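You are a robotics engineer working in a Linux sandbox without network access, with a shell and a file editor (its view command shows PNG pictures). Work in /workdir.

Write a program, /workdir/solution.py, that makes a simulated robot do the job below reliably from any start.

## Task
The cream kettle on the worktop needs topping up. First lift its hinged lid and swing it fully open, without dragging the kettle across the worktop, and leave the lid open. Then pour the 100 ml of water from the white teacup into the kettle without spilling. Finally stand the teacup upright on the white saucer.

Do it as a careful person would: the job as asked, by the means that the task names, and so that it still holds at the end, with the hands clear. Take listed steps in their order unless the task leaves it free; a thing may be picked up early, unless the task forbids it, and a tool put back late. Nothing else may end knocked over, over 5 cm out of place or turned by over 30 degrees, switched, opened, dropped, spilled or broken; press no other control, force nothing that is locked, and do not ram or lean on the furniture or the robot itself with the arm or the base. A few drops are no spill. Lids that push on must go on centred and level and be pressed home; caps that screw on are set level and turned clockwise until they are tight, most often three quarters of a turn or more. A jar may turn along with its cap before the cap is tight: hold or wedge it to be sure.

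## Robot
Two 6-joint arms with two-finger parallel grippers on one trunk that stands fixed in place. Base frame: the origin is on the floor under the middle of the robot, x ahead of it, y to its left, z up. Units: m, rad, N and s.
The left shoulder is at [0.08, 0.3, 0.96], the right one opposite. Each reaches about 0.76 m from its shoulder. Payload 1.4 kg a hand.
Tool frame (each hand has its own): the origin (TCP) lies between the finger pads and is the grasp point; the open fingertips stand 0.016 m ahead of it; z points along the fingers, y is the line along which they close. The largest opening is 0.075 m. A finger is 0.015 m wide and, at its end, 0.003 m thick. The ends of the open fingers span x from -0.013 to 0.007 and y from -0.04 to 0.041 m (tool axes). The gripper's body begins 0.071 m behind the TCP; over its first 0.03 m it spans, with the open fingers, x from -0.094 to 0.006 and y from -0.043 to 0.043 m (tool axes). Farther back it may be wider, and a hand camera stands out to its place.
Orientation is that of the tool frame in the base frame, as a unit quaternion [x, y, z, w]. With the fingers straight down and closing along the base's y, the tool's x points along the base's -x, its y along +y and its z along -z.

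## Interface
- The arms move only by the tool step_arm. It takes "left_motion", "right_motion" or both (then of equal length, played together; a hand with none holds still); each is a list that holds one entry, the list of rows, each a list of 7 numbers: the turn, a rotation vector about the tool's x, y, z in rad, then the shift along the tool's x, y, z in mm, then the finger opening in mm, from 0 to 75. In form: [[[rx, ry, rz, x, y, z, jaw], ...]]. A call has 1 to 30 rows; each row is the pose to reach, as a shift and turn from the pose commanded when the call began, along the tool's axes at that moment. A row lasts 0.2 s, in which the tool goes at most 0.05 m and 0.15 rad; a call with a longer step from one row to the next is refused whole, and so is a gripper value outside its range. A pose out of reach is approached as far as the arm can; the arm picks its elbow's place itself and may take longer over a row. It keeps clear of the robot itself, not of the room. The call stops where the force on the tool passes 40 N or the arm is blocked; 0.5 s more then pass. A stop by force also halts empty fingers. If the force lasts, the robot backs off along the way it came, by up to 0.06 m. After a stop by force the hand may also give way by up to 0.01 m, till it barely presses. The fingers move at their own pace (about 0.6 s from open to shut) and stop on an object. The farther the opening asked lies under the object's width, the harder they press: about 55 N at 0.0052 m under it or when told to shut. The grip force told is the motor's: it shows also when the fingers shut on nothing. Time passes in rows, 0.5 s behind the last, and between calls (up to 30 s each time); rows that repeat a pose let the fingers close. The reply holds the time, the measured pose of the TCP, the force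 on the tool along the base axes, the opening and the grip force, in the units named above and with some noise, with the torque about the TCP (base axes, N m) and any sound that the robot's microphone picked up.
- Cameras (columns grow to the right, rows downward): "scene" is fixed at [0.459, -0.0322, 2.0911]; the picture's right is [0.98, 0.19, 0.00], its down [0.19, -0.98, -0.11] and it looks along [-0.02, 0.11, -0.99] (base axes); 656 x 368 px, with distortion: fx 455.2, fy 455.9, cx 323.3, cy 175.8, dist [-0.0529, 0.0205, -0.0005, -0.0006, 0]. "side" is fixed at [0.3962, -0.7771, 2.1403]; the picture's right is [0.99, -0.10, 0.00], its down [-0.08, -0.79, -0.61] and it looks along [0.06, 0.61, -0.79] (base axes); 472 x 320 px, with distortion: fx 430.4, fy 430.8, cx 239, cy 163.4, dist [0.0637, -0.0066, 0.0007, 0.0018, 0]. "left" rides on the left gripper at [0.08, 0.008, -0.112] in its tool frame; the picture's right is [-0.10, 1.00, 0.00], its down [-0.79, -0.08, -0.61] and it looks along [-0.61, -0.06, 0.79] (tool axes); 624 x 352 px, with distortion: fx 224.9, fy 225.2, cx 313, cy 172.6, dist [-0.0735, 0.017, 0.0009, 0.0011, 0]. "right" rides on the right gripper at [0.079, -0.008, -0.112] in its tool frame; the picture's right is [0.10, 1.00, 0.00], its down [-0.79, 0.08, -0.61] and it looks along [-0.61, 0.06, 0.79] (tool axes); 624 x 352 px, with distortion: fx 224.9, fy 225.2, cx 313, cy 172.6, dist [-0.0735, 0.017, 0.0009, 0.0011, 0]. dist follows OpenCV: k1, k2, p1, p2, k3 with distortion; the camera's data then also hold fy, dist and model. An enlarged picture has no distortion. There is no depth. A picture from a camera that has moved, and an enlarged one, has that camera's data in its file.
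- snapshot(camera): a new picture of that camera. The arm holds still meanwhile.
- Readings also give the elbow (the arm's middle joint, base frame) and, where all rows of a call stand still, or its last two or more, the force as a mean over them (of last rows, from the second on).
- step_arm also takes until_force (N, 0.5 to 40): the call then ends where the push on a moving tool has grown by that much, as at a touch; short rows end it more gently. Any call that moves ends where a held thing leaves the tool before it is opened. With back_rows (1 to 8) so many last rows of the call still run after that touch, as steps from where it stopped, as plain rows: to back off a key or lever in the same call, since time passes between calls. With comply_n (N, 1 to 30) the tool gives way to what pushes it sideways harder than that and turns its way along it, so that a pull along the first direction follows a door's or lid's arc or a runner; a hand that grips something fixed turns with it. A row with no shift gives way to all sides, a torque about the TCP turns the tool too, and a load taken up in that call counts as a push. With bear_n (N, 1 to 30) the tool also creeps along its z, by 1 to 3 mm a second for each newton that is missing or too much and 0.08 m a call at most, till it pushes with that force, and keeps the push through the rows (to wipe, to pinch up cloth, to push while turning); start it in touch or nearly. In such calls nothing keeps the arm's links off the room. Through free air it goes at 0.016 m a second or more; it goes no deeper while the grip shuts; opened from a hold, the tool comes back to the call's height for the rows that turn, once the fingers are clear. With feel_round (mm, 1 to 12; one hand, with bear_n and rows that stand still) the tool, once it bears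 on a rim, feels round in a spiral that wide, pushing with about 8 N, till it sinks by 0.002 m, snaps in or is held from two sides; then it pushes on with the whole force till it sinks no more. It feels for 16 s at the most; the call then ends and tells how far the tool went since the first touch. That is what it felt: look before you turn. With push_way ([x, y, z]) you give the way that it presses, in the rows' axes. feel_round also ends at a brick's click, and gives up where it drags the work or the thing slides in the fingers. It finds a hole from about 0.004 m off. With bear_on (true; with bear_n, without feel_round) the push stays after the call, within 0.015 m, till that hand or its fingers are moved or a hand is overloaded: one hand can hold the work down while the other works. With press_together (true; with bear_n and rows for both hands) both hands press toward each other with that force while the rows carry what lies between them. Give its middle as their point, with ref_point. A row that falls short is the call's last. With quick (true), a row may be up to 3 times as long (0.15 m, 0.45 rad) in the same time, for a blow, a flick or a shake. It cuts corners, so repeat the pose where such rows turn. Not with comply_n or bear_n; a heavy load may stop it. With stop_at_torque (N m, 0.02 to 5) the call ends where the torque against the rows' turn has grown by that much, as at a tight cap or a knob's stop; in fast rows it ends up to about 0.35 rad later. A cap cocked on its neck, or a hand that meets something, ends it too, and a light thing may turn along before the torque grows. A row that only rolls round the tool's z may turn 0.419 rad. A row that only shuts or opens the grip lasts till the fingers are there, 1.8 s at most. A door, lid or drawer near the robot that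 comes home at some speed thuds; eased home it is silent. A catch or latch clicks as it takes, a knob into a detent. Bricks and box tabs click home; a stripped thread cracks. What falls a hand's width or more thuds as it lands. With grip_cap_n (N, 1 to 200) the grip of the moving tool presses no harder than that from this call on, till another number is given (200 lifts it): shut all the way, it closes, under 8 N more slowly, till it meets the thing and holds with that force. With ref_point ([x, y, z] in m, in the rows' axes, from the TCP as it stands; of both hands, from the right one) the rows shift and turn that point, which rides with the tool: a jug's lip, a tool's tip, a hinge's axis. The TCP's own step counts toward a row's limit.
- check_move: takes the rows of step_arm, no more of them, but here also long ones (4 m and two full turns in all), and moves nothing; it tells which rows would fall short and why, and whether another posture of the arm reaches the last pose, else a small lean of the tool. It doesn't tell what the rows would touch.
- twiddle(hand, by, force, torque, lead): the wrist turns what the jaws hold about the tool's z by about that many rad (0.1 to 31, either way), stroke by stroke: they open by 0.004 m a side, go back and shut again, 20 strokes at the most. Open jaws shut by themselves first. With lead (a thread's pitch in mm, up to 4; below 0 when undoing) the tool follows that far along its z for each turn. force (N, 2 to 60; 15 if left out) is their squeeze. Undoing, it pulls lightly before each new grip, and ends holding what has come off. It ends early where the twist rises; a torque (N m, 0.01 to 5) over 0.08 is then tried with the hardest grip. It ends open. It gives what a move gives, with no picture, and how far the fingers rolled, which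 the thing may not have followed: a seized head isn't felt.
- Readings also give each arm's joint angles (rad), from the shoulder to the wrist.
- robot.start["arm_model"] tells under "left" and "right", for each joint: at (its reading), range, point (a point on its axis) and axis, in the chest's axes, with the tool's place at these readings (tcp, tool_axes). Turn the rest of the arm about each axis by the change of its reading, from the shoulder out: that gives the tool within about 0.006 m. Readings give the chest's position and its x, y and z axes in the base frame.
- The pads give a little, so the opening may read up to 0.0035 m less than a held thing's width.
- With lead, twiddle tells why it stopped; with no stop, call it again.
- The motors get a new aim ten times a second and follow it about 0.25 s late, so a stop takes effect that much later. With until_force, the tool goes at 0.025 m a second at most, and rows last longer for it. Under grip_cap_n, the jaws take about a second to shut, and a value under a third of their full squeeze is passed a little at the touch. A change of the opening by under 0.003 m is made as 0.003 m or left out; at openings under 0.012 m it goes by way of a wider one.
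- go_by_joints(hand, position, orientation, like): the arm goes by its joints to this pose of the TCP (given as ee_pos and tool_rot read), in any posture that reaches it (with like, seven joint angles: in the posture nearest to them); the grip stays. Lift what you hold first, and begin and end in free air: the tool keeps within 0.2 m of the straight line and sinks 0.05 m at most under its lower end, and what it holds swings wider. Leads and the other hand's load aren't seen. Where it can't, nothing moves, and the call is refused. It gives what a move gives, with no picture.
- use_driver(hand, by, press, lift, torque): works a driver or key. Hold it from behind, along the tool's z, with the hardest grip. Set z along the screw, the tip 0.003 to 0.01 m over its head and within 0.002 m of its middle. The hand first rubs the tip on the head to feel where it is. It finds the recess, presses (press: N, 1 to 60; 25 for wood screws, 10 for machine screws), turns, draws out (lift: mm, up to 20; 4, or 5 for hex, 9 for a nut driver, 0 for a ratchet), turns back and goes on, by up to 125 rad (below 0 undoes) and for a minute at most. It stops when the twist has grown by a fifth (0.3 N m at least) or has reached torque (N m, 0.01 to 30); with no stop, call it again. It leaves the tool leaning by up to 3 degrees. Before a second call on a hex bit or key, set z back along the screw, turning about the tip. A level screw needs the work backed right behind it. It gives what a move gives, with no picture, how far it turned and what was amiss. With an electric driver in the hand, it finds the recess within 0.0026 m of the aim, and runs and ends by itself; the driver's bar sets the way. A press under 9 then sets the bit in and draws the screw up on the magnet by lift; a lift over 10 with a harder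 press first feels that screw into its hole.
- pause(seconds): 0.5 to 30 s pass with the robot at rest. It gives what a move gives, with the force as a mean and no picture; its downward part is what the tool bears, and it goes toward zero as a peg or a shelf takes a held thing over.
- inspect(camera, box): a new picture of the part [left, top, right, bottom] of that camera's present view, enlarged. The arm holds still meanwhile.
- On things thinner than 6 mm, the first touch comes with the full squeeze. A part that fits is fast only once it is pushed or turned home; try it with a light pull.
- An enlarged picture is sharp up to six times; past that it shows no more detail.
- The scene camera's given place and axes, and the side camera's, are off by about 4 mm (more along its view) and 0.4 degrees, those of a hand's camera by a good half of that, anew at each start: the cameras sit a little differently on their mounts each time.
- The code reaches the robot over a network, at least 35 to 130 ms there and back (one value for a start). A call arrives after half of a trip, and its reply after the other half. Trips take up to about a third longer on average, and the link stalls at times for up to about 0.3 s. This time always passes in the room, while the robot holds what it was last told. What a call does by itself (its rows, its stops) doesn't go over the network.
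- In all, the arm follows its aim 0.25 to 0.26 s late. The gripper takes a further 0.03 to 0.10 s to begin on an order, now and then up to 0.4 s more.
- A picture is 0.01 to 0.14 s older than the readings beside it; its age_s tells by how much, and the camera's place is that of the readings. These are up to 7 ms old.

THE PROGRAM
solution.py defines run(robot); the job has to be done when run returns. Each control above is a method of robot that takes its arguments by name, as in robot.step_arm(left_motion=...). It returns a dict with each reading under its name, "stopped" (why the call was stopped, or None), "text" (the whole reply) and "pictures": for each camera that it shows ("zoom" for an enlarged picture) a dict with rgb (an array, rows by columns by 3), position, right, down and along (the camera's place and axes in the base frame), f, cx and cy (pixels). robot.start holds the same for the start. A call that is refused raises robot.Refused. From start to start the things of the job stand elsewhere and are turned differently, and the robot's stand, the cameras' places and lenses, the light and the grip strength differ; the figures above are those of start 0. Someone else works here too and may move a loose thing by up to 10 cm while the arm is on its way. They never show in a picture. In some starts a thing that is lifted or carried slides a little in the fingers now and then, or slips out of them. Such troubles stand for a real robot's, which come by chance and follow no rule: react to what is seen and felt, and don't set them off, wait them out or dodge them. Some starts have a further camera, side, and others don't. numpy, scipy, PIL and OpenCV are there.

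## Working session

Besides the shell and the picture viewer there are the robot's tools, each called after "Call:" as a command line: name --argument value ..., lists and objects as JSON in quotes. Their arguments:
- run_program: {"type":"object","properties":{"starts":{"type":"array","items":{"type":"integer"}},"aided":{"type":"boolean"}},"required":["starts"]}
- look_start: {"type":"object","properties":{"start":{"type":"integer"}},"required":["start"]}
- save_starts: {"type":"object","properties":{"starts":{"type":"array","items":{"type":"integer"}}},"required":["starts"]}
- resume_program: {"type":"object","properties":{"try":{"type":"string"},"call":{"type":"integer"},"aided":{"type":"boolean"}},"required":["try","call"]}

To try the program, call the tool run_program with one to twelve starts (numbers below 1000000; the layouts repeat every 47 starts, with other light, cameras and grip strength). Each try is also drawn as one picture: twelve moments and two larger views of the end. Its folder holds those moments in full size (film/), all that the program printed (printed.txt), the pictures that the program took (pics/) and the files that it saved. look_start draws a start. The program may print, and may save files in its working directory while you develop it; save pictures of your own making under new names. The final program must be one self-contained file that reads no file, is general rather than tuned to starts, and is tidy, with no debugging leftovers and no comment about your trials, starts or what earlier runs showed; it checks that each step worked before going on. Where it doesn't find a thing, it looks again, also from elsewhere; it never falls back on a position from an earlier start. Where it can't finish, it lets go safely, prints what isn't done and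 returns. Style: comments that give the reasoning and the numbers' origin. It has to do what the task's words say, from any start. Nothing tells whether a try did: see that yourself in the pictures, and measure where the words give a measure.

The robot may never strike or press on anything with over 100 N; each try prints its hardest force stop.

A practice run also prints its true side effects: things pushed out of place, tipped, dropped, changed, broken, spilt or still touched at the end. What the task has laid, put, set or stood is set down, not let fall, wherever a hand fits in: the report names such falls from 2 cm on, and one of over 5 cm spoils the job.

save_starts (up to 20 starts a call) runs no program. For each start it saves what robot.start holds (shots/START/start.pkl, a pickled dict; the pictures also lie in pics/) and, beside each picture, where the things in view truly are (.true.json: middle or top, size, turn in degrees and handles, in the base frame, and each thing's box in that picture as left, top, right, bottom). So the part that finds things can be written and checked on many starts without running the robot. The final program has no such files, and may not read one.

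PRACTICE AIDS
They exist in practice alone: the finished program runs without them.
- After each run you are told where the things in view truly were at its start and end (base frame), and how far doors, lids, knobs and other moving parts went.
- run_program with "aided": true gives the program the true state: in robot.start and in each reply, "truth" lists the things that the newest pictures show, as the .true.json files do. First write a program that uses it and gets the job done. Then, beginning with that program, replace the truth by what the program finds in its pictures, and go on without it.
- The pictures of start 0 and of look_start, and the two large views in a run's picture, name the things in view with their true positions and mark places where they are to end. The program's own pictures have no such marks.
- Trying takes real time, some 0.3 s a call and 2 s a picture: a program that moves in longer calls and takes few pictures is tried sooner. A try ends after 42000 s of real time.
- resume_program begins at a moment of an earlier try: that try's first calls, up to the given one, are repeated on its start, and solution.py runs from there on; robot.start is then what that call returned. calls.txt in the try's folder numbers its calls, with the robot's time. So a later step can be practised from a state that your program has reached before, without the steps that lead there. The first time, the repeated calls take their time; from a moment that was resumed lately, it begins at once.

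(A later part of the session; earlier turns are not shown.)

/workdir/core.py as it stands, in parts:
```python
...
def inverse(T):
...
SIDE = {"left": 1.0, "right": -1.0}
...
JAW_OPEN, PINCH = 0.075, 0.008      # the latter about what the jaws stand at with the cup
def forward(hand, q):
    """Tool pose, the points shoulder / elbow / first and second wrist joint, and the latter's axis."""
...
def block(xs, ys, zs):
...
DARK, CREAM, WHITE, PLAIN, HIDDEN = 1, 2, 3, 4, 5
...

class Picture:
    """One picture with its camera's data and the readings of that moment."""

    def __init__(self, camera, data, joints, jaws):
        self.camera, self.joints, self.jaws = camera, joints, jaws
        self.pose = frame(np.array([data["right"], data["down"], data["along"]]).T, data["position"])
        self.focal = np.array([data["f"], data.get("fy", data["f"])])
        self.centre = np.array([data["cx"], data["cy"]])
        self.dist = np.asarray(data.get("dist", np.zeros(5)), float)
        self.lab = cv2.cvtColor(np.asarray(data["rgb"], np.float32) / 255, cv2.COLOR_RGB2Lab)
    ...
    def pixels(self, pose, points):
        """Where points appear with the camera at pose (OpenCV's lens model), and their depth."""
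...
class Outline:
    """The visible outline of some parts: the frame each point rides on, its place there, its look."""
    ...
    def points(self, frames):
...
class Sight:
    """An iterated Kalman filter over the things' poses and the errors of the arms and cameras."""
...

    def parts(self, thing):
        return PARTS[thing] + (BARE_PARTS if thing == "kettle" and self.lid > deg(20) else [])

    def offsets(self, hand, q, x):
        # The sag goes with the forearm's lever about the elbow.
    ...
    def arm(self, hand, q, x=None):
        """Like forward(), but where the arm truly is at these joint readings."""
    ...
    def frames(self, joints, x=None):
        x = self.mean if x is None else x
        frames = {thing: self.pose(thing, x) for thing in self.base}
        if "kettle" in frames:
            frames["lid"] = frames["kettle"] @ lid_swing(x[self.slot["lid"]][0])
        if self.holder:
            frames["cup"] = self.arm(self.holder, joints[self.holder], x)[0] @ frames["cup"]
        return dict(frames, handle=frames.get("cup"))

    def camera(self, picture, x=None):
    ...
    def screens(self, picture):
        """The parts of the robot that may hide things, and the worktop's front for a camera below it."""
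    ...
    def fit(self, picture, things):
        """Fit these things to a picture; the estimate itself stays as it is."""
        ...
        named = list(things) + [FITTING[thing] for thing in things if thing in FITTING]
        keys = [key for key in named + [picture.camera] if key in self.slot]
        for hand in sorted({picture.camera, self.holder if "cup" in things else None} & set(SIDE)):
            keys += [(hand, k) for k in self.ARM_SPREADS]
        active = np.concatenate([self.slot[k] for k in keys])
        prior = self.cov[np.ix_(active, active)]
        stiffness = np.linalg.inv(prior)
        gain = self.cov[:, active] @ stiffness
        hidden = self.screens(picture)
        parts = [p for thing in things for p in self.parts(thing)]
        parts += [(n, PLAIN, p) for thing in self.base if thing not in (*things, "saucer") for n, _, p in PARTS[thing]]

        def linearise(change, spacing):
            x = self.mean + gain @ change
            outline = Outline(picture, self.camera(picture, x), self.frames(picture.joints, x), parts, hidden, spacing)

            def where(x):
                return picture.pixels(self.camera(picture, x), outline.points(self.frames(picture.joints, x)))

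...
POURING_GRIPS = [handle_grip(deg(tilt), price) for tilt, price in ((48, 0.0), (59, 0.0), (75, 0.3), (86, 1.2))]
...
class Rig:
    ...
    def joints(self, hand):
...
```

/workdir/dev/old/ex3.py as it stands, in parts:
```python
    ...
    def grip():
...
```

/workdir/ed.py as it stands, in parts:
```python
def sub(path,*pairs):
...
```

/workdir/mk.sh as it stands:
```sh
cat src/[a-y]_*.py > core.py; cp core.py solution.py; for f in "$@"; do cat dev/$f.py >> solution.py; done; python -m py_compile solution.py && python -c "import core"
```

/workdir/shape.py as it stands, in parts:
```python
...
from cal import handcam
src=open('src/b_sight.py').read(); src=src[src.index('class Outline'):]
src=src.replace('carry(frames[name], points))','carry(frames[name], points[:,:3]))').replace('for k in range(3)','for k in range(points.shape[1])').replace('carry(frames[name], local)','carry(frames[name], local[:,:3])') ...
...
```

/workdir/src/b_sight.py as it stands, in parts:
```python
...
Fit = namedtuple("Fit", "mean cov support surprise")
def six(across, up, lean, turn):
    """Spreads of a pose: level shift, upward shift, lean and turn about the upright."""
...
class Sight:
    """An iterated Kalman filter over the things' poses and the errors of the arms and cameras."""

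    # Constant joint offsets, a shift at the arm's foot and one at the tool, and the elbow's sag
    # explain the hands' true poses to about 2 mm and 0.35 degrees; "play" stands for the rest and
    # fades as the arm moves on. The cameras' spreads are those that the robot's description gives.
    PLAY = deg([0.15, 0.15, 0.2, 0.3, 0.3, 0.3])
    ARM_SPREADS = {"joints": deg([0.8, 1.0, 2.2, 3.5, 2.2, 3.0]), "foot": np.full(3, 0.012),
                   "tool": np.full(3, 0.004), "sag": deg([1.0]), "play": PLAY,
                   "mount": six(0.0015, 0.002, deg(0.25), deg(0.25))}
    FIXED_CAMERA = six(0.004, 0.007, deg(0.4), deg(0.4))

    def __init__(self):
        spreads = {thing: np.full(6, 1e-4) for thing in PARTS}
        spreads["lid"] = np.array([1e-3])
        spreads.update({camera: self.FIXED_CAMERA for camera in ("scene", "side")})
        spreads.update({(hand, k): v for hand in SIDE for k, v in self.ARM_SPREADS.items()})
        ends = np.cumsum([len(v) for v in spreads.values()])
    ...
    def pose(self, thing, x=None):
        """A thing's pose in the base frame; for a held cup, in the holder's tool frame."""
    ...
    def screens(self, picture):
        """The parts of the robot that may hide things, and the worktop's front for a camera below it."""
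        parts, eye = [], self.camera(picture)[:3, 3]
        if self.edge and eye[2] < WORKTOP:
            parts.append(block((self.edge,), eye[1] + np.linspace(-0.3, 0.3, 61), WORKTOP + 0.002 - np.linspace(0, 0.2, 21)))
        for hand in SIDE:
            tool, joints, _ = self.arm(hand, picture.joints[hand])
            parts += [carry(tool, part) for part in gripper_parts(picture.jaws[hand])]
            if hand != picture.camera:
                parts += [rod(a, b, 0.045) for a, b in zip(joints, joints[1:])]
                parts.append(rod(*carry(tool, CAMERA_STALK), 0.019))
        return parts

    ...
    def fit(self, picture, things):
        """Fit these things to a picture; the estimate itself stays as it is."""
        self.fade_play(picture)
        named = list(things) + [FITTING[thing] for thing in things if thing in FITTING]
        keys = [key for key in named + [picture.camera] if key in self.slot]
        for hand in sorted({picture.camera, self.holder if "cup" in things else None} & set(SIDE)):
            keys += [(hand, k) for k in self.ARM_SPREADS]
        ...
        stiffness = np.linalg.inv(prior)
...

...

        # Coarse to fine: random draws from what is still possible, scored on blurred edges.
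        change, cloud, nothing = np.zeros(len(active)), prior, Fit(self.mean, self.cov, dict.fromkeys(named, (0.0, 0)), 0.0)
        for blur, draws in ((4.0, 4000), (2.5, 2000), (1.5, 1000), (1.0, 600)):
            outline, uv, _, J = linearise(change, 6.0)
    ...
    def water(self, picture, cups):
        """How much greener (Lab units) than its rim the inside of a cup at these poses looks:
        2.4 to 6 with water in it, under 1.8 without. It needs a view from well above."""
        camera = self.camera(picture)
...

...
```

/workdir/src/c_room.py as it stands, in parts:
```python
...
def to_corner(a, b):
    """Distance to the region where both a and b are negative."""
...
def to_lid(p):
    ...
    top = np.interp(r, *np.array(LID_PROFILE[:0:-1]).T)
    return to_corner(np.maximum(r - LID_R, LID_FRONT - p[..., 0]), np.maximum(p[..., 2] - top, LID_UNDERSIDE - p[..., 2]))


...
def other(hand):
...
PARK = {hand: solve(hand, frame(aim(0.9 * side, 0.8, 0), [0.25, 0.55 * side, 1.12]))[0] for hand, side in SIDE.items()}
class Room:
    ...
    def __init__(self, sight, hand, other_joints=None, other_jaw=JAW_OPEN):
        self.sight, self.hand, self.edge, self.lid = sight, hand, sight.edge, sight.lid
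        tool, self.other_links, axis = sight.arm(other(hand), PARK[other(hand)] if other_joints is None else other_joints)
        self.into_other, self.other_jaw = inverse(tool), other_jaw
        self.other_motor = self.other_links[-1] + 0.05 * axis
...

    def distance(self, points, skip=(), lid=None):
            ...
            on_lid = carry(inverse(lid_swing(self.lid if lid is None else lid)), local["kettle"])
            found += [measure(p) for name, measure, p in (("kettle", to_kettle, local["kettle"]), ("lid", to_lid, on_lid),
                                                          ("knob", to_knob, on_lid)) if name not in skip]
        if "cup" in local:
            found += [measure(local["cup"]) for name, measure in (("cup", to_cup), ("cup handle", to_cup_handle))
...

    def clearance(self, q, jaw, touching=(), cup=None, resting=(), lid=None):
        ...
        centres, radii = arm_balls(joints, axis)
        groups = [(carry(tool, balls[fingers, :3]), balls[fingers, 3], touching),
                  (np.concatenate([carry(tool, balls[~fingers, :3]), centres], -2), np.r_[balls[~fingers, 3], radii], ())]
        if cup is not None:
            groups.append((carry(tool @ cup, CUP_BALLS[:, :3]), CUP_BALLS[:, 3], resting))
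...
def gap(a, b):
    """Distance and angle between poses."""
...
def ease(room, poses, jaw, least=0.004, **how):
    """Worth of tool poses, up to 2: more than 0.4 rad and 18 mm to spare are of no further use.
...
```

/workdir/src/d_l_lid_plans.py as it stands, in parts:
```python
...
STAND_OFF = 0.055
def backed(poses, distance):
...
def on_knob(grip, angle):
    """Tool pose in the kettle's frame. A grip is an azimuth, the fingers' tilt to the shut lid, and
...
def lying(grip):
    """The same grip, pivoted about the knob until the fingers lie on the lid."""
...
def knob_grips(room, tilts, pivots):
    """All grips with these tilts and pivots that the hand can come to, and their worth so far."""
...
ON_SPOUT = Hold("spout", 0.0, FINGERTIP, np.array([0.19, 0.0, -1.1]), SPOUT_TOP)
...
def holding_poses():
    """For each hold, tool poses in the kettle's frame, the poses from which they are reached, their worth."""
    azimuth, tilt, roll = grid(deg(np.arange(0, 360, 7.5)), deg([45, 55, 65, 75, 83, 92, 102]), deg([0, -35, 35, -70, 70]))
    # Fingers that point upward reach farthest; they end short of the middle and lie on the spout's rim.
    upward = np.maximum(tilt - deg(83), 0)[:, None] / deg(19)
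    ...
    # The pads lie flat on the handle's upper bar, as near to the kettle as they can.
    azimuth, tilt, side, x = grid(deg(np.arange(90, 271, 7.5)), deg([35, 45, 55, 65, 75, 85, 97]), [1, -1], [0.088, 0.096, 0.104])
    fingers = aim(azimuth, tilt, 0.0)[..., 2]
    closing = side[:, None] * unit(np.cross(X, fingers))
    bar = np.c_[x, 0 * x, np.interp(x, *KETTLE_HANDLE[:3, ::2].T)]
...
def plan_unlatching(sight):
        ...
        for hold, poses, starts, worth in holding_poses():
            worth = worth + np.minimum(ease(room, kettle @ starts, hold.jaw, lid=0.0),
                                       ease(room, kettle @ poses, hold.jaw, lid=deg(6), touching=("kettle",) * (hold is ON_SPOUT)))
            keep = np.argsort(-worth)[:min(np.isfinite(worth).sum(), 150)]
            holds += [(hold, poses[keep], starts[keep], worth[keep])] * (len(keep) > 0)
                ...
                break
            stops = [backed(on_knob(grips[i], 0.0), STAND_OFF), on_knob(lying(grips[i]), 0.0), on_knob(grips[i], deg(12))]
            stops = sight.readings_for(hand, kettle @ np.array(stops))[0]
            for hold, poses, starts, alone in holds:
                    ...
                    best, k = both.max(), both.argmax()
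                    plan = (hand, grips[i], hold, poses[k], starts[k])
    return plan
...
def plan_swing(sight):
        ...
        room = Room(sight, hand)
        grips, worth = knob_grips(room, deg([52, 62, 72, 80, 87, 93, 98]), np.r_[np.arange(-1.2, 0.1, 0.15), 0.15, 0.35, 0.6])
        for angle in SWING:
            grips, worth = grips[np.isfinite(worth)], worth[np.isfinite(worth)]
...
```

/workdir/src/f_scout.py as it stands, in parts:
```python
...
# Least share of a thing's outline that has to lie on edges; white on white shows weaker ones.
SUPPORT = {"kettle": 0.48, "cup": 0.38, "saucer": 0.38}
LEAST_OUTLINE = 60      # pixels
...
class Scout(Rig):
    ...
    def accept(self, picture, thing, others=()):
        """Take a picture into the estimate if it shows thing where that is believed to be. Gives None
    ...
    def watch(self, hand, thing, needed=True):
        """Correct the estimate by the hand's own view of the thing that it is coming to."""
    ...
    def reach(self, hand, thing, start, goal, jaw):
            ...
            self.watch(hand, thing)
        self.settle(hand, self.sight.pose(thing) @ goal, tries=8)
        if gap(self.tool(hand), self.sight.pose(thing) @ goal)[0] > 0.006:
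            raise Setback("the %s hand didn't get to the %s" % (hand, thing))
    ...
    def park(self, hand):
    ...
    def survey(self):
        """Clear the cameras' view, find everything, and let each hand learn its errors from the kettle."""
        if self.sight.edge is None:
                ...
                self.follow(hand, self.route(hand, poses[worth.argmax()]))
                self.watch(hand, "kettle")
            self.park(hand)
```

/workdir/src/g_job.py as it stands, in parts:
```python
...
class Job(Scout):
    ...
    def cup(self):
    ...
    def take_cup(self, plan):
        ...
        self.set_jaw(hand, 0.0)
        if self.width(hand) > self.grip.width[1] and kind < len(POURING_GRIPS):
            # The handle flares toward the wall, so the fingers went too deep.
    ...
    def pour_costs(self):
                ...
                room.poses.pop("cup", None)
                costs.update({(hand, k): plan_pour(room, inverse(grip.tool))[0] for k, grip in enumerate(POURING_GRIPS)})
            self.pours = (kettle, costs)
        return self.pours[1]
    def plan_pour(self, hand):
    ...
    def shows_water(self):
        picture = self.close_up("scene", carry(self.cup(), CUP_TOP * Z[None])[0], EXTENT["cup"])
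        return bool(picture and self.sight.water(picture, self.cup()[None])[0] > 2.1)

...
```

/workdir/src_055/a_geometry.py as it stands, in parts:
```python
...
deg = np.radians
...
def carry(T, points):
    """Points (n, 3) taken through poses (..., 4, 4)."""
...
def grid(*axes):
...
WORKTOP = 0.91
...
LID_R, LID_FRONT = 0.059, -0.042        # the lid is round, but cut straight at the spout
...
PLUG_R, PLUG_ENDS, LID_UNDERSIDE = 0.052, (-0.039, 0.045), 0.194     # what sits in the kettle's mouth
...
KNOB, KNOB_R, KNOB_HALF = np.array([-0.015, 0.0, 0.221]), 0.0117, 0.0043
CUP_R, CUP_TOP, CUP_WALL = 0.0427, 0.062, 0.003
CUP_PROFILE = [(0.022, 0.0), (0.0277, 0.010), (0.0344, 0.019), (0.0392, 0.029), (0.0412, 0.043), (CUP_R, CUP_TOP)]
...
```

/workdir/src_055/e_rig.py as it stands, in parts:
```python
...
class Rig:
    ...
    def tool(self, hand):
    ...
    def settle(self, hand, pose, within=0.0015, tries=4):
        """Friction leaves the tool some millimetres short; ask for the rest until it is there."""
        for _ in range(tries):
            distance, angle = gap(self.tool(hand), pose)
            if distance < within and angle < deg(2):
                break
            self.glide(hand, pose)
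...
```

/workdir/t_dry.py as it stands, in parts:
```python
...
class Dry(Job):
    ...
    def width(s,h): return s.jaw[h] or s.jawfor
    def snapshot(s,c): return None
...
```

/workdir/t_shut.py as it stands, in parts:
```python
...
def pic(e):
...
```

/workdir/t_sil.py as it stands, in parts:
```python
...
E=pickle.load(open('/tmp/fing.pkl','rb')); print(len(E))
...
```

```bash
cd /workdir && cp -r src src_068 && python - <<'E'
from ed import sub
sub('src/b_sight.py',
('''class Picture:
''','''# Cuts through a finger, from its rounded tip on: z, the ends in x, and the sides in y from the pad.
# They were fitted to its outline in the hands' pictures; the outer side bends out at the fourth.
FINGER = np.array([[15.2, -3.0, -1.0, 0.0, 2.0], [11.5, -8.0, 6.0, 0.0, 3.0], [0.0, -18.4, 6.0, 0.0, 5.1],
                   [-10.0, -26.0, 6.0, 0.3, 7.2], [-48.0, -62.0, 6.0, 3.0, 22.2]]) / 1000


def open_fingers(hand):
    cuts = [block(cut[1:3], cut[3:] + JAW_OPEN / 2, cut[:1]) for cut in FINGER]
    root = block((-0.094, 0.006), (0.04, 0.065), (FINGER[-1, 0], -0.065))
    parts = [(DARK, np.concatenate(cuts[:4])), (DARK, np.concatenate(cuts[3:])), (PLAIN, root)]
    return [(hand, tone, points * [1, s, 1]) for tone, points in parts for s in (1, -1)]


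class Picture:
'''),
('''    def parts(self, thing):
''','''    def parts(self, thing):
        if thing in SIDE:
            return open_fingers(thing)
'''),
('''        if self.holder:
            frames["cup"] = self.arm(self.holder, joints[self.holder], x)[0] @ frames["cup"]
''','''        frames.update({hand: self.arm(hand, joints[hand], x)[0] for hand in SIDE})
        if self.holder:
            frames["cup"] = frames[self.holder] @ frames["cup"]
'''),
('''        hidden = self.screens(picture)
        parts = [p for thing in things for p in self.parts(thing)]
''','''        hidden = () if picture.camera in things else self.screens(picture)
        parts = [p for thing in things for p in self.parts(thing)]
'''))
E
sh mk.sh trace spy; cat > t_fing.py <<'E'
from t_sil import *
import core,show,time
def one(e,S=None):
    S=S or Sight(); P=pic(e); r=S.fit(P,[P.camera]); return S,P,r
def tcp_shift(S,P,x):
    h=P.camera; a=inverse(S.arm(h,P.joints[h],x)[0])@S.camera(P,x); b=inverse(forward(h,P.joints[h])[0])@P.pose
    return 1000*(a@inverse(b))[:3,3]
if __name__=='__main__':
    out=[];t=time.time()
    for e in E:
        S,P,r=one(e); out.append([*tcp_shift(S,P,r.mean),*r.support[P.camera],r.surprise])
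    print(time.time()-t); a=np.array(out)
    print('support pct',np.percentile(a[:,3],[0,5,25,50,75]),'len',np.percentile(a[:,4],[0,50]),'z',np.percentile(a[:,5],[50,95,100]))
    p=a.reshape(-1,2,2,6)
    for k,h in enumerate(SIDE): print(h,'mean',p[:,k,:,:3].mean((0,1)),'std',p[:,k,:,:3].std((0,1)),'repeat',(p[:,k,0,:3]-p[:,k,1,:3]).std(0)/1.41,'worst',np.abs(p[:,k,0,:3]-p[:,k,1,:3]).max(0))
    ims=[]
    for i in (0,7,np.argmin(a[:,3]),np.argmax(a[:,5])):
        S,P,r=one(E[i]); S.mean=r.mean; rgb=cv2.imdecode(E[i]['pic']['rgb'],1); im=cv2.resize(rgb,None,fx=3,fy=3,interpolation=cv2.INTER_CUBIC)
        fr=S.frames(P.joints); cam=S.camera(P); o=Outline(P,cam,fr,S.parts(P.camera))
        for u in P.pixels(cam,o.points(fr))[0]: cv2.circle(im,tuple(np.round((u+.5)*3-.5).astype(int).tolist()),1,(255,0,0),-1)
        ims.append(im[350:900,450:1450])
    cv2.imwrite('/tmp/m.png',np.vstack([np.hstack(ims[:2]),np.hstack(ims[2:])])[...,::-1])
E
python t_fing.py
```

```text
168
85.79432678222656
support pct [0.86 0.89 0.92 0.93 0.94] len [388.8 453.8] z [1.56 2.98 3.61]
left mean [0.03 0.51 0.24] std [2.21 1.76 1.87] repeat [0.51 0.44 0.31] worst [1.62 1.29 1.22]
right mean [-0.    0.32  0.18] std [1.79 1.47 1.88] repeat [0.24 0.27 0.27] worst [1.18 1.03 0.86]
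```

View /tmp/m.png

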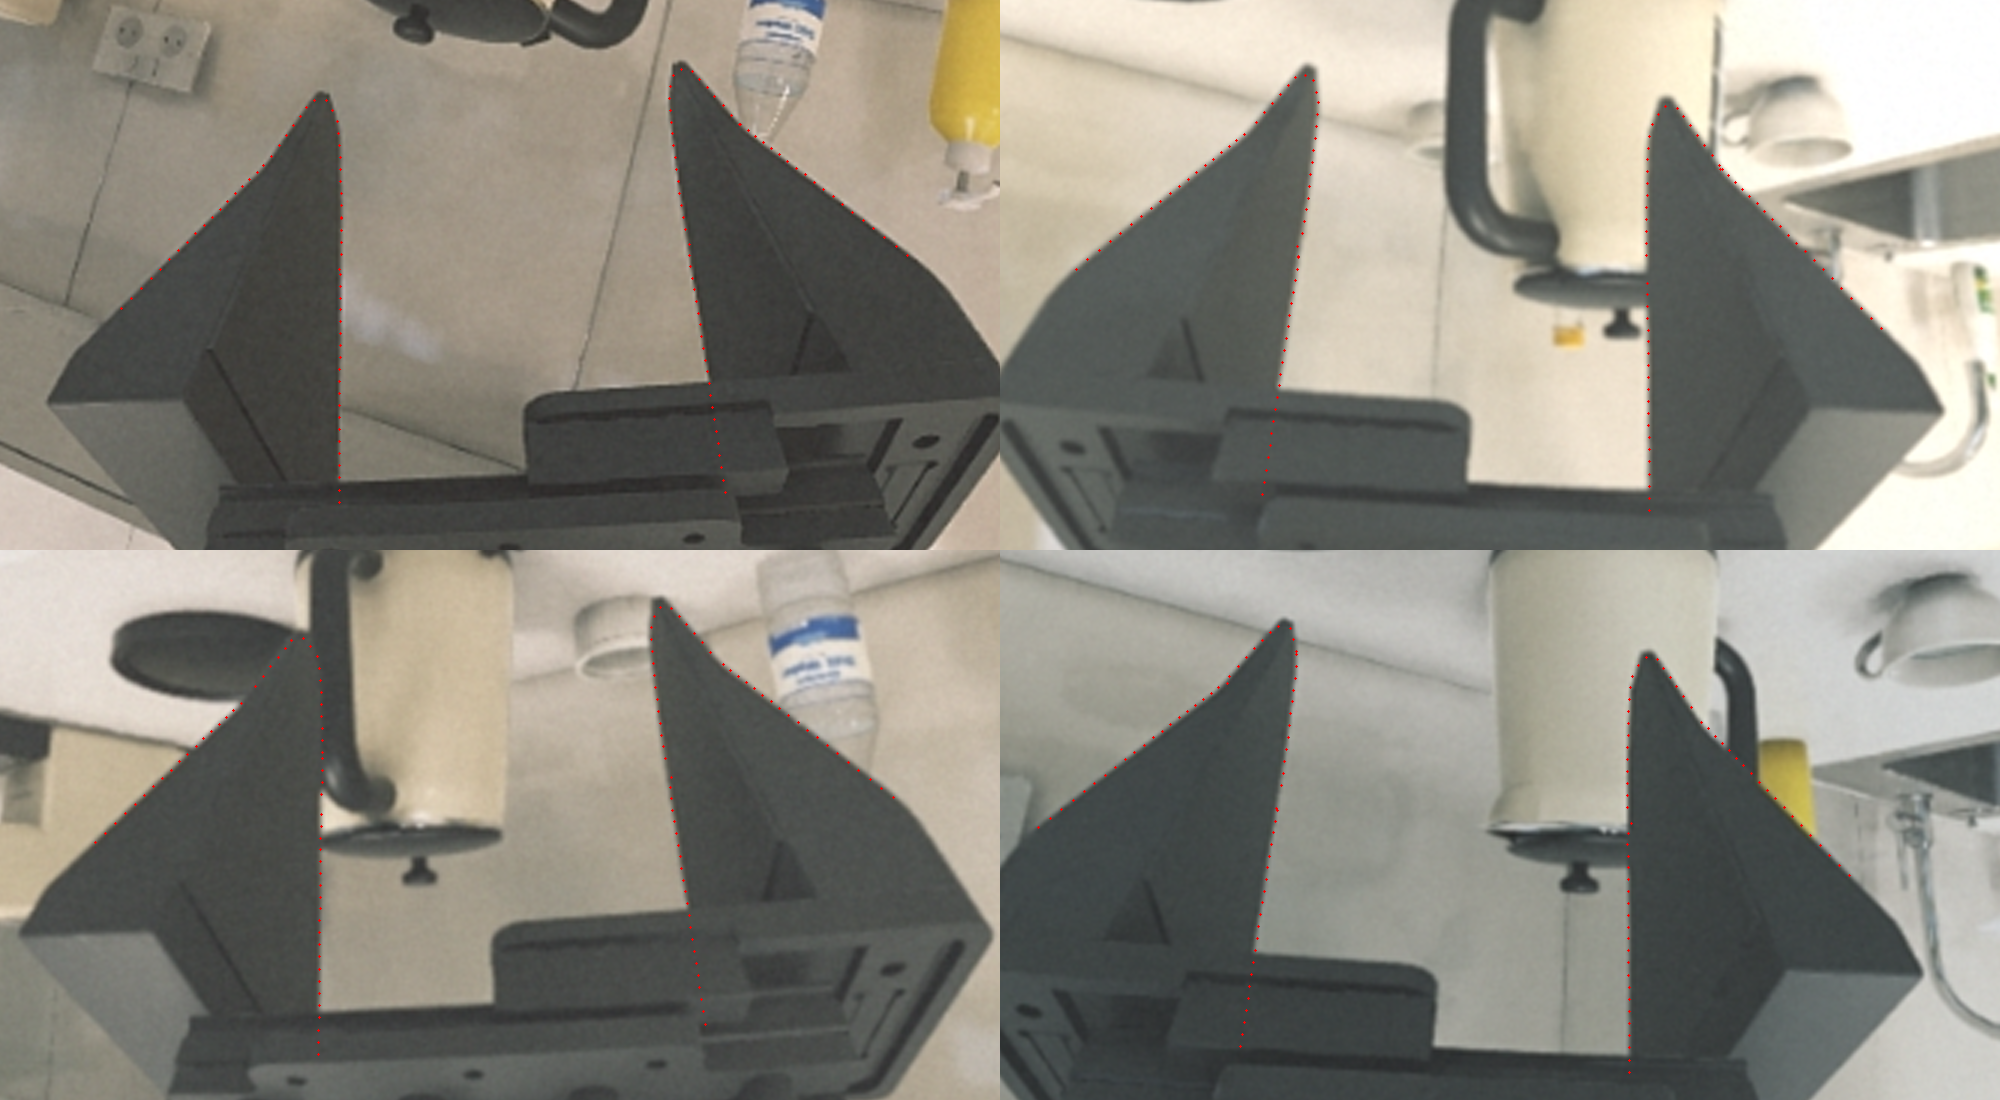

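```bash
cd /workdir && sed -n 1,66p runs/068_start132/trace.txt | grep -v marks | cut -c1-150 | sed -n 18,70p; grep -h "settle" runs/06[68]_*/trace.txt | cut -c1-150 | awk 'NF>17' | head -40
```

```text
 23   fit 13 right kettle 0.98/557 saucer 0.95/236 cup 0.66/128 lid 0.96/125 handle 0.25/32 z0.9 LID -0.0/-0.0 [0.462, -0.133, 1.109] CUP err [ 3.  4.
 24  open_lid
 24   find kettle
 25    fit 14 scene kettle 0.78/968 lid 0.95/381 z0.8 LID -0.0/-0.0 [0.462, -0.133, 1.109]
 25    fit 14 scene kettle 0.79/965 lid 0.95/381 z0.8 LID -0.0/-0.0 [0.462, -0.133, 1.109]
 26    fit 15 side kettle 0.86/1248 lid 0.94/225 z0.6 LID -0.0/-0.0 [0.462, -0.133, 1.109]
 26    fit 15 side kettle 0.86/1244 lid 0.94/225 z0.6 LID -0.0/-0.0 [0.462, -0.133, 1.109]
 26    = [ 0.525 -0.119  0.91 ] -172
 28   shows_lid_open
 28    fit 16 scene kettle 0.82/960 lid 0.96/382 z0.3 LID 1.3/-0.0 [0.462, -0.133, 1.109]
 28    fit 17 side kettle 0.91/1246 lid 0.94/225 z1.5 LID -0.7/-0.0 [0.462, -0.133, 1.109]
 28    fit 16 scene kettle 0.57/700 lid 0.00/183 z0.1 LID 82.0/-0.0 [0.462, -0.133, 1.109]
 28    fit 17 side kettle 0.77/1201 lid 0.06/196 z0.6 LID 82.4/-0.0 [0.462, -0.133, 1.109]
 28    = False
 28   unlatch
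 28    plan ('left', array([120.,  87.,   0.]), 'handle', array([-0.966,  0.   , -0.259]))
 28    hold_kettle right
 28     reach right kettle
 31      fit 18 right kettle 0.83/252 lid 0.86/140 z0.9 LID 2.1/-0.0 [0.462, -0.133, 1.109] CUP err [ 2.  4. -0.] tilt 0/0
 33      fit 19 right kettle 0.84/335 lid 0.87/295 z0.8 LID 1.8/-0.0 [0.462, -0.133, 1.109] CUP err [ 2.  4. -0.] tilt 0/0
 35      fit 20 right kettle 0.84/588 cup 0.76/200 lid 0.84/100 handle 0.60/60 z1.0 LID 1.7/-0.0 [0.462, -0.133, 1.109] CUP err [ 2.  4. -0.] tilt 0/0
 39      fit 21 right kettle 0.84/565 cup 0.83/252 lid 0.86/56 handle 0.58/96 z1.7 LID 1.7/-0.0 [0.462, -0.133, 1.109] CUP err [ 2.  4. -0.] tilt 0/0
 41      fit 22 right kettle 0.85/555 cup 0.70/244 lid 0.48/33 handle 0.37/76 z0.9 LID 1.7/-0.0 [0.462, -0.133, 1.109] CUP err [ 2.  4. -0.] tilt 0/0
 42      = [-0.   0.6 -0.3]
 44     lean right [-0. -0. -3.] [ 0.1  0.  -1. ]
 44     = (array([ 0.088, -0.   ,  0.179]), 0.0239)
 44    reach left kettle
 47     fit 23 left kettle 0.46/400 lid 0.13/184 z0.6 LID 1.7/-0.0 [0.462, -0.134, 1.109] CUP err [ 2.  4. -0.] tilt 0/0
 47     fit 23 left kettle 0.46/396 lid 0.09/180 z0.8 LID 1.6/-0.0 [0.462, -0.134, 1.109]
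 48     fit 24 scene kettle 0.80/764 lid 0.95/377 z0.6 LID 1.7/-0.0 [0.462, -0.134, 1.109]
 48     fit 24 scene kettle 0.79/768 lid 0.95/384 z0.6 LID 1.7/-0.0 [0.462, -0.134, 1.109]
 49     fit 25 side kettle 0.41/515 lid 0.38/220 z1.0 LID 1.4/-0.0 [0.462, -0.134, 1.109]
 49     fit 25 side kettle 0.52/520 lid 0.80/225 z0.6 LID 1.5/-0.0 [0.462, -0.134, 1.109]
 49     fit 25 side kettle 0.51/518 lid 0.80/225 z0.6 LID 1.5/-0.0 [0.462, -0.134, 1.109]
 49     fit 23 left kettle 0.57/388 lid 0.27/176 z1.3 LID 1.2/-0.0 [0.462, -0.134, 1.109] CUP err [ 2.  4. -0.] tilt 0/0
 51     fit 26 left kettle 0.80/461 lid 0.89/259 z1.5 LID 1.0/-0.0 [0.462, -0.134, 1.109] CUP err [ 2.  4. -0.] tilt 0/0
 53     fit 27 left kettle 0.79/524 lid 0.79/177 z1.3 LID 0.9/-0.0 [0.462, -0.134, 1.109] CUP err [ 2.  4. -0.] tilt 0/0
 57     fit 28 left kettle 0.71/500 lid 0.94/182 z0.6 LID 0.9/-0.0 [0.462, -0.134, 1.109] CUP err [ 2.  4. -0.] tilt 0/0
 59     fit 29 left kettle 0.75/355 lid 0.92/156 z0.8 LID 0.9/-0.0 [0.462, -0.134, 1.109] CUP err [ 2.  4. -0.] tilt 0/0
 60     = [ 0.1  0.4 -0.1]
 62    knob w23 a1.6 [-11  -4 221] [ 89   3 177] roll 1 TRUE lid -0.0 piv [0.462, -0.134, 1.109] tilt 0 yaw -171.0
 62    work_catch left
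 65     knob w23 a2.5 [-13  -5 222] [ 89   3 177] roll 2 TRUE lid 0.1 piv [0.463, -0.136, 1.109] tilt 0 yaw -171.0
 67     knob w23 a2.8 [-12  -4 222] [ 88   5 177] roll 2 TRUE lid 0.1 piv [0.463, -0.136, 1.109] tilt 0 yaw -171.0
 69     knob w23 a2.9 [-12  -5 222] [ 88   5 176] roll 3 TRUE lid 0.1 piv [0.463, -0.135, 1.109] tilt 0 yaw -171.0
 71     knob w23 a2.7 [-11  -4 221] [ 89   4 176] roll 3 TRUE lid 0.1 piv [0.463, -0.136, 1.109] tilt 0 yaw -171.0
 73     knob w23 a7.3 [ -9  -2 227] [ 88   5 177] roll 5 TRUE lid 4.8 piv [0.464, -0.136, 1.109] tilt 0 yaw -171.0
 47      settle [-1, -1, 3] [-1, 1, 3] [1, 0, 4] [1, 1, 3] [2, 1, 2] [1, 2, 3] [1, 0, 2] [1, 1, 1]
 96      settle [1, -1, 4] [1, 2, 3] [3, 1, 3] [1, 2, 3] [1, 0, 4] [1, 1, 3] [-1, 0, 2] [-1, 0, 3]
123      settle [0, 3, 4] [1, 1, 3] [1, 1, 2] [1, 2, 1] [1, 1, 1] [1, 1, 3] [1, 1, 3] [-1, 1, 2]
 98    settle [0, 4, 0] [0, -1, -1] [-1, -3, 0] [1, -2, -7] [2, 0, -7] [1, -1, -5] [0, 0, 3] [-1, 1, 3]
 45      settle [-1, 1, 3] [0, 1, 4] [0, 1, 2] [0, 1, 2] [1, 1, 2] [0, 1, 2] [0, 1, 3] [1, 1, 2]
 63     settle [-2, 0, 1] [2, -1, -1] [2, -1, -4] [2, -1, -4] [1, -1, -4] [0, 1, -2] [-1, 0, -2] [-1, 0, -1]
 87    settle [-1, 0, 3] [1, -1, -2] [1, -1, -1] [1, -1, -1] [1, -1, -4] [1, -1, -3] [-1, 0, -1]
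 92    settle [-1, -1, -1] [3, 0, 0] [2, 2, -1] [-1, 1, -1] [-2, 1, -1] [0, 0, 4] [1, 0, -2] [-1, 0, -1]
101    settle [2, 1, 2] [1, -1, 1] [0, -3, -5] [1, -2, -5] [0, 0, -5] [-1, 1, -2] [-2, 0, 5] [-1, 1, 5]
140     settle [0, 0, 6] [0, 0, -2] [0, 0, -2] [-1, -1, -2] [1, 0, 2] [0, -1, 2] [1, 1, 2] [0, 0, 0]
```

```bash
cd /workdir && python - <<'E'
from ed import sub
sub('src/e_rig.py',
('''        """Friction leaves the tool some millimetres short; ask for the rest until it is there."""
        for _ in range(tries):
            distance, angle = gap(self.tool(hand), pose)
            if distance < within and angle < deg(2):
''','''        """Friction leaves the tool some millimetres short; ask for the rest until it is there. A joint
        that sticks may then jump past the goal, so a near miss counts the more the longer it takes."""
        for tried in range(tries):
            distance, angle = gap(self.tool(hand), pose)
            if distance < within + 0.0003 * tried and angle < deg(2):
'''))
sub('src/f_scout.py',
('''goal, tries=8)
        if gap(self.tool(hand), self.sight.pose(thing) @ goal)[0] > 0.006:''','''goal, tries=12)
        if gap(self.tool(hand), self.sight.pose(thing) @ goal)[0] > 0.005:'''),
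('''SUPPORT = {"kettle": 0.48, "cup": 0.38, "saucer": 0.38}''','''SUPPORT = {"kettle": 0.48, "cup": 0.38, "saucer": 0.38, "left": 0.7, "right": 0.7}'''),
('''        """Clear the cameras' view, find everything, and let each hand learn its errors from the kettle."""''',
'''        """Clear the cameras' view, find everything, and let each hand learn its errors: its camera's
        from the outline of its own open fingers, its joints' from the kettle."""'''),
('''                self.watch(hand, "kettle")
            self.park(hand)''','''                self.accept(self.snapshot(hand), hand)
                self.watch(hand, "kettle")
            self.park(hand)'''))
sub('src/b_sight.py',
('''"mount": six(0.0015, 0.002, deg(0.25), deg(0.25))}''','''"mount": six(0.002, 0.0025, deg(0.25), deg(0.25))}'''),
('''2.4 to 6 with water in it, under 1.8 without.''','''2.5 to 6 with water in it, up to 2 without.'''),
('''        """Fit these things to a picture; the estimate itself stays as it is."""''',
'''        """Fit these things, or a hand's own fingers, to a picture; the estimate itself stays as it is."""'''),
('''            parts.append(block((self.edge,), eye[1] + np.linspace(-0.3, 0.3, 61), WORKTOP + 0.002 - np.linspace(0, 0.2, 21)))
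''','''            parts.append(block((self.edge,), eye[1] + np.linspace(-0.3, 0.3, 61),
                               WORKTOP + 0.002 - np.linspace(0, 0.2, 21)))
'''),
('''        change, cloud, nothing = np.zeros(len(active)), prior, Fit(self.mean, self.cov, dict.fromkeys(named, (0.0, 0)), 0.0)
''','''        change, cloud = np.zeros(len(active)), prior
        nothing = Fit(self.mean, self.cov, dict.fromkeys(named, (0.0, 0)), 0.0)
'''))
sub('src/g_job.py',
("if self.width(hand) > self.grip.width[1] and kind","if self.width(hand) >= self.grip.width[1] and kind"),
("self.cup()[None])[0] > 2.1)","self.cup()[None])[0] > 2.3)"),
('''                costs.update({(hand, k): plan_pour(room, inverse(grip.tool))[0] for k, grip in enumerate(POURING_GRIPS)})
''','''                for kind, grip in enumerate(POURING_GRIPS):
                    costs[hand, kind] = plan_pour(room, inverse(grip.tool))[0]
'''))
sub('src/a_geometry.py',("CUP_R, CUP_TOP, CUP_WALL = 0.0427, 0.062, 0.003","CUP_R, CUP_TOP = 0.0427, 0.062"))
sub('src/c_room.py',
('''    return to_corner(np.maximum(r - LID_R, LID_FRONT - p[..., 0]), np.maximum(p[..., 2] - top, LID_UNDERSIDE - p[..., 2]))
''','''    beside = np.maximum(r - LID_R, LID_FRONT - p[..., 0])
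    return to_corner(beside, np.maximum(p[..., 2] - top, LID_UNDERSIDE - p[..., 2]))
'''),
('''        tool, self.other_links, axis = sight.arm(other(hand), PARK[other(hand)] if other_joints is None else other_joints)
''','''        other_joints = PARK[other(hand)] if other_joints is None else other_joints
        tool, self.other_links, axis = sight.arm(other(hand), other_joints)
'''),
('''            found += [measure(p) for name, measure, p in (("kettle", to_kettle, local["kettle"]), ("lid", to_lid, on_lid),
                                                          ("knob", to_knob, on_lid)) if name not in skip]
''','''            pieces = ("kettle", to_kettle, local["kettle"]), ("lid", to_lid, on_lid), ("knob", to_knob, on_lid)
            found += [measure(p) for name, measure, p in pieces if name not in skip]
'''),
('''        groups = [(carry(tool, balls[fingers, :3]), balls[fingers, 3], touching),
                  (np.concatenate([carry(tool, balls[~fingers, :3]), centres], -2), np.r_[balls[~fingers, 3], radii], ())]
''','''        rest = np.concatenate([carry(tool, balls[~fingers, :3]), centres], -2)
        groups = [(carry(tool, balls[fingers, :3]), balls[fingers, 3], touching),
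                  (rest, np.r_[balls[~fingers, 3], radii], ())]
'''))
sub('src/d_l_lid_plans.py',
('''    azimuth, tilt, roll = grid(deg(np.arange(0, 360, 7.5)), deg([45, 55, 65, 75, 83, 92, 102]), deg([0, -35, 35, -70, 70]))
''','''    azimuth, tilt, roll = deg(grid(np.arange(0, 360, 7.5), [45, 55, 65, 75, 83, 92, 102], [0, -35, 35, -70, 70]))
'''),
('''    azimuth, tilt, side, x = grid(deg(np.arange(90, 271, 7.5)), deg([35, 45, 55, 65, 75, 85, 97]), [1, -1], [0.088, 0.096, 0.104])
''','''    azimuth, tilt, side, x = grid(deg(np.arange(90, 271, 7.5)), deg([35, 45, 55, 65, 75, 85, 97]), [1, -1],
                                  [0.088, 0.096, 0.104])
'''),
('''            worth = worth + np.minimum(ease(room, kettle @ starts, hold.jaw, lid=0.0),
                                       ease(room, kettle @ poses, hold.jaw, lid=deg(6), touching=("kettle",) * (hold is ON_SPOUT)))
''','''            there = ease(room, kettle @ poses, hold.jaw, lid=deg(6), touching=("kettle",) * (hold is ON_SPOUT))
            worth = worth + np.minimum(ease(room, kettle @ starts, hold.jaw, lid=0.0), there)
'''),
('''            stops = [backed(on_knob(grips[i], 0.0), STAND_OFF), on_knob(lying(grips[i]), 0.0), on_knob(grips[i], deg(12))]
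''','''            grip = grips[i]
            stops = [backed(on_knob(grip, 0.0), STAND_OFF), on_knob(lying(grip), 0.0), on_knob(grip, deg(12))]
'''),
("plan = (hand, grips[i], hold, poses[k], starts[k])","plan = (hand, grip, hold, poses[k], starts[k])"),
('''        grips, worth = knob_grips(room, deg([52, 62, 72, 80, 87, 93, 98]), np.r_[np.arange(-1.2, 0.1, 0.15), 0.15, 0.35, 0.6])
''','''        pivots = np.r_[np.arange(-1.2, 0.1, 0.15), 0.15, 0.35, 0.6]
        grips, worth = knob_grips(room, deg([52, 62, 72, 80, 87, 93, 98]), pivots)
'''))
E
sh mk.sh trace spy; awk 'length>120{print FILENAME": "FNR": "length}' src/*.py; cat all.sh; cat t_dry.py | head -60
```

```text
export OMP_NUM_THREADS=1 OPENBLAS_NUM_THREADS=1
(python $1 $(seq 0 2 46) > /tmp/a.txt 2>&1 & python $1 $(seq 1 2 46) > /tmp/b.txt 2>&1; wait); cat /tmp/a.txt /tmp/b.txt | sort -n
"""Dry run of the whole job with perfect tracking and no pictures."""
from t_lid import *
import traceback
class Stub:
    class Refused(Exception): pass
    start={'pictures':{}}
    def pause(s,seconds): return {}
class Dry(Job):
    def __init__(s,n,moved=None):
        super().__init__(Stub()); S,edge=world(n); s.sight=S; s.true_edge=edge; s.log=[]; s.q={h:PARK[h].copy() for h in SIDE}; s.rows=0; s.low=9; s.jawfor=0.023; s.fixed_cameras=['x']
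        if moved: moved(S,edge)
        S.front_edge=lambda p:edge
    def joints(s,h): return s.q[h]
    def width(s,h): return s.jaw[h] or s.jawfor
    def snapshot(s,c): return None
    def accept(s,*a): return None
    def find(s,*a,**k): pass
    def watch(s,h,thing,needed=True):
        if not needed: return
        s.views.append(thing)
    views=[]
    def watch_held(s,*a,**k): pass
    def lean(s,*a): pass
    def work_catch(s,h,g,hold): s.log.append('U%s%d/%d-%s'%(h[0],*np.round(g[:2]*57.3),hold.name[0])); return True
    def lid_is_open(s): return s.sight.lid>deg(79)
    def shows_lid_open(s,p): return s.sight.lid>deg(79)
    def close_ups(s,t): return []
    def push_lid(s,*a): s.log.append('push'); super().push_lid(*a)
    def take_cup(s,plan):
        if plan.picks: _,h,k,p,f=plan.picks[0]; s.jawfor=0.01; s.log.append('%s%d%s'%(h[0],k,'P'*bool(f)))
        super().take_cup(plan)
    def send(s,moves,**o):
        for h,(poses,origin) in moves.items():
            if np.allclose(origin,np.eye(4)): continue
            d,a=gap(np.r_[[origin],poses[:-1]],poses); assert len(poses)<=30 and d.max()<0.05 and a.max()<0.15,(len(poses),d.max(),a.max())
            q,sp=solve(h,poses); s.q[h]=q[-1]; s.rows+=len(poses)+4
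            if sp.min()<-0.02: s.log.append('[lim %.2f]'%sp.min())
def dry(n,moved=None):
    t=time.time(); j=Dry(n,moved)
    for step in (j.survey,j.open_lid,j.pour,j.serve):
        try: step()
        except Setback as e: j.log.append('FAIL %s: %s'%(step.__name__,e)); break
        except Exception: j.log.append('CRASH '+traceback.format_exc()[-400:]); break
    print('%2d'%n,'%3.0fs cpu %3.0fs'%(j.rows*0.2,time.time()-t),*j.log,flush=True)
if __name__=='__main__':
    for n in [int(a) for a in sys.argv[1:]]: dry(n)
```

```bash
cd /workdir && (sh all.sh t_dry.py > /tmp/dry.txt 2>&1 &) ; sleep 1; echo started
```

```text
started
```

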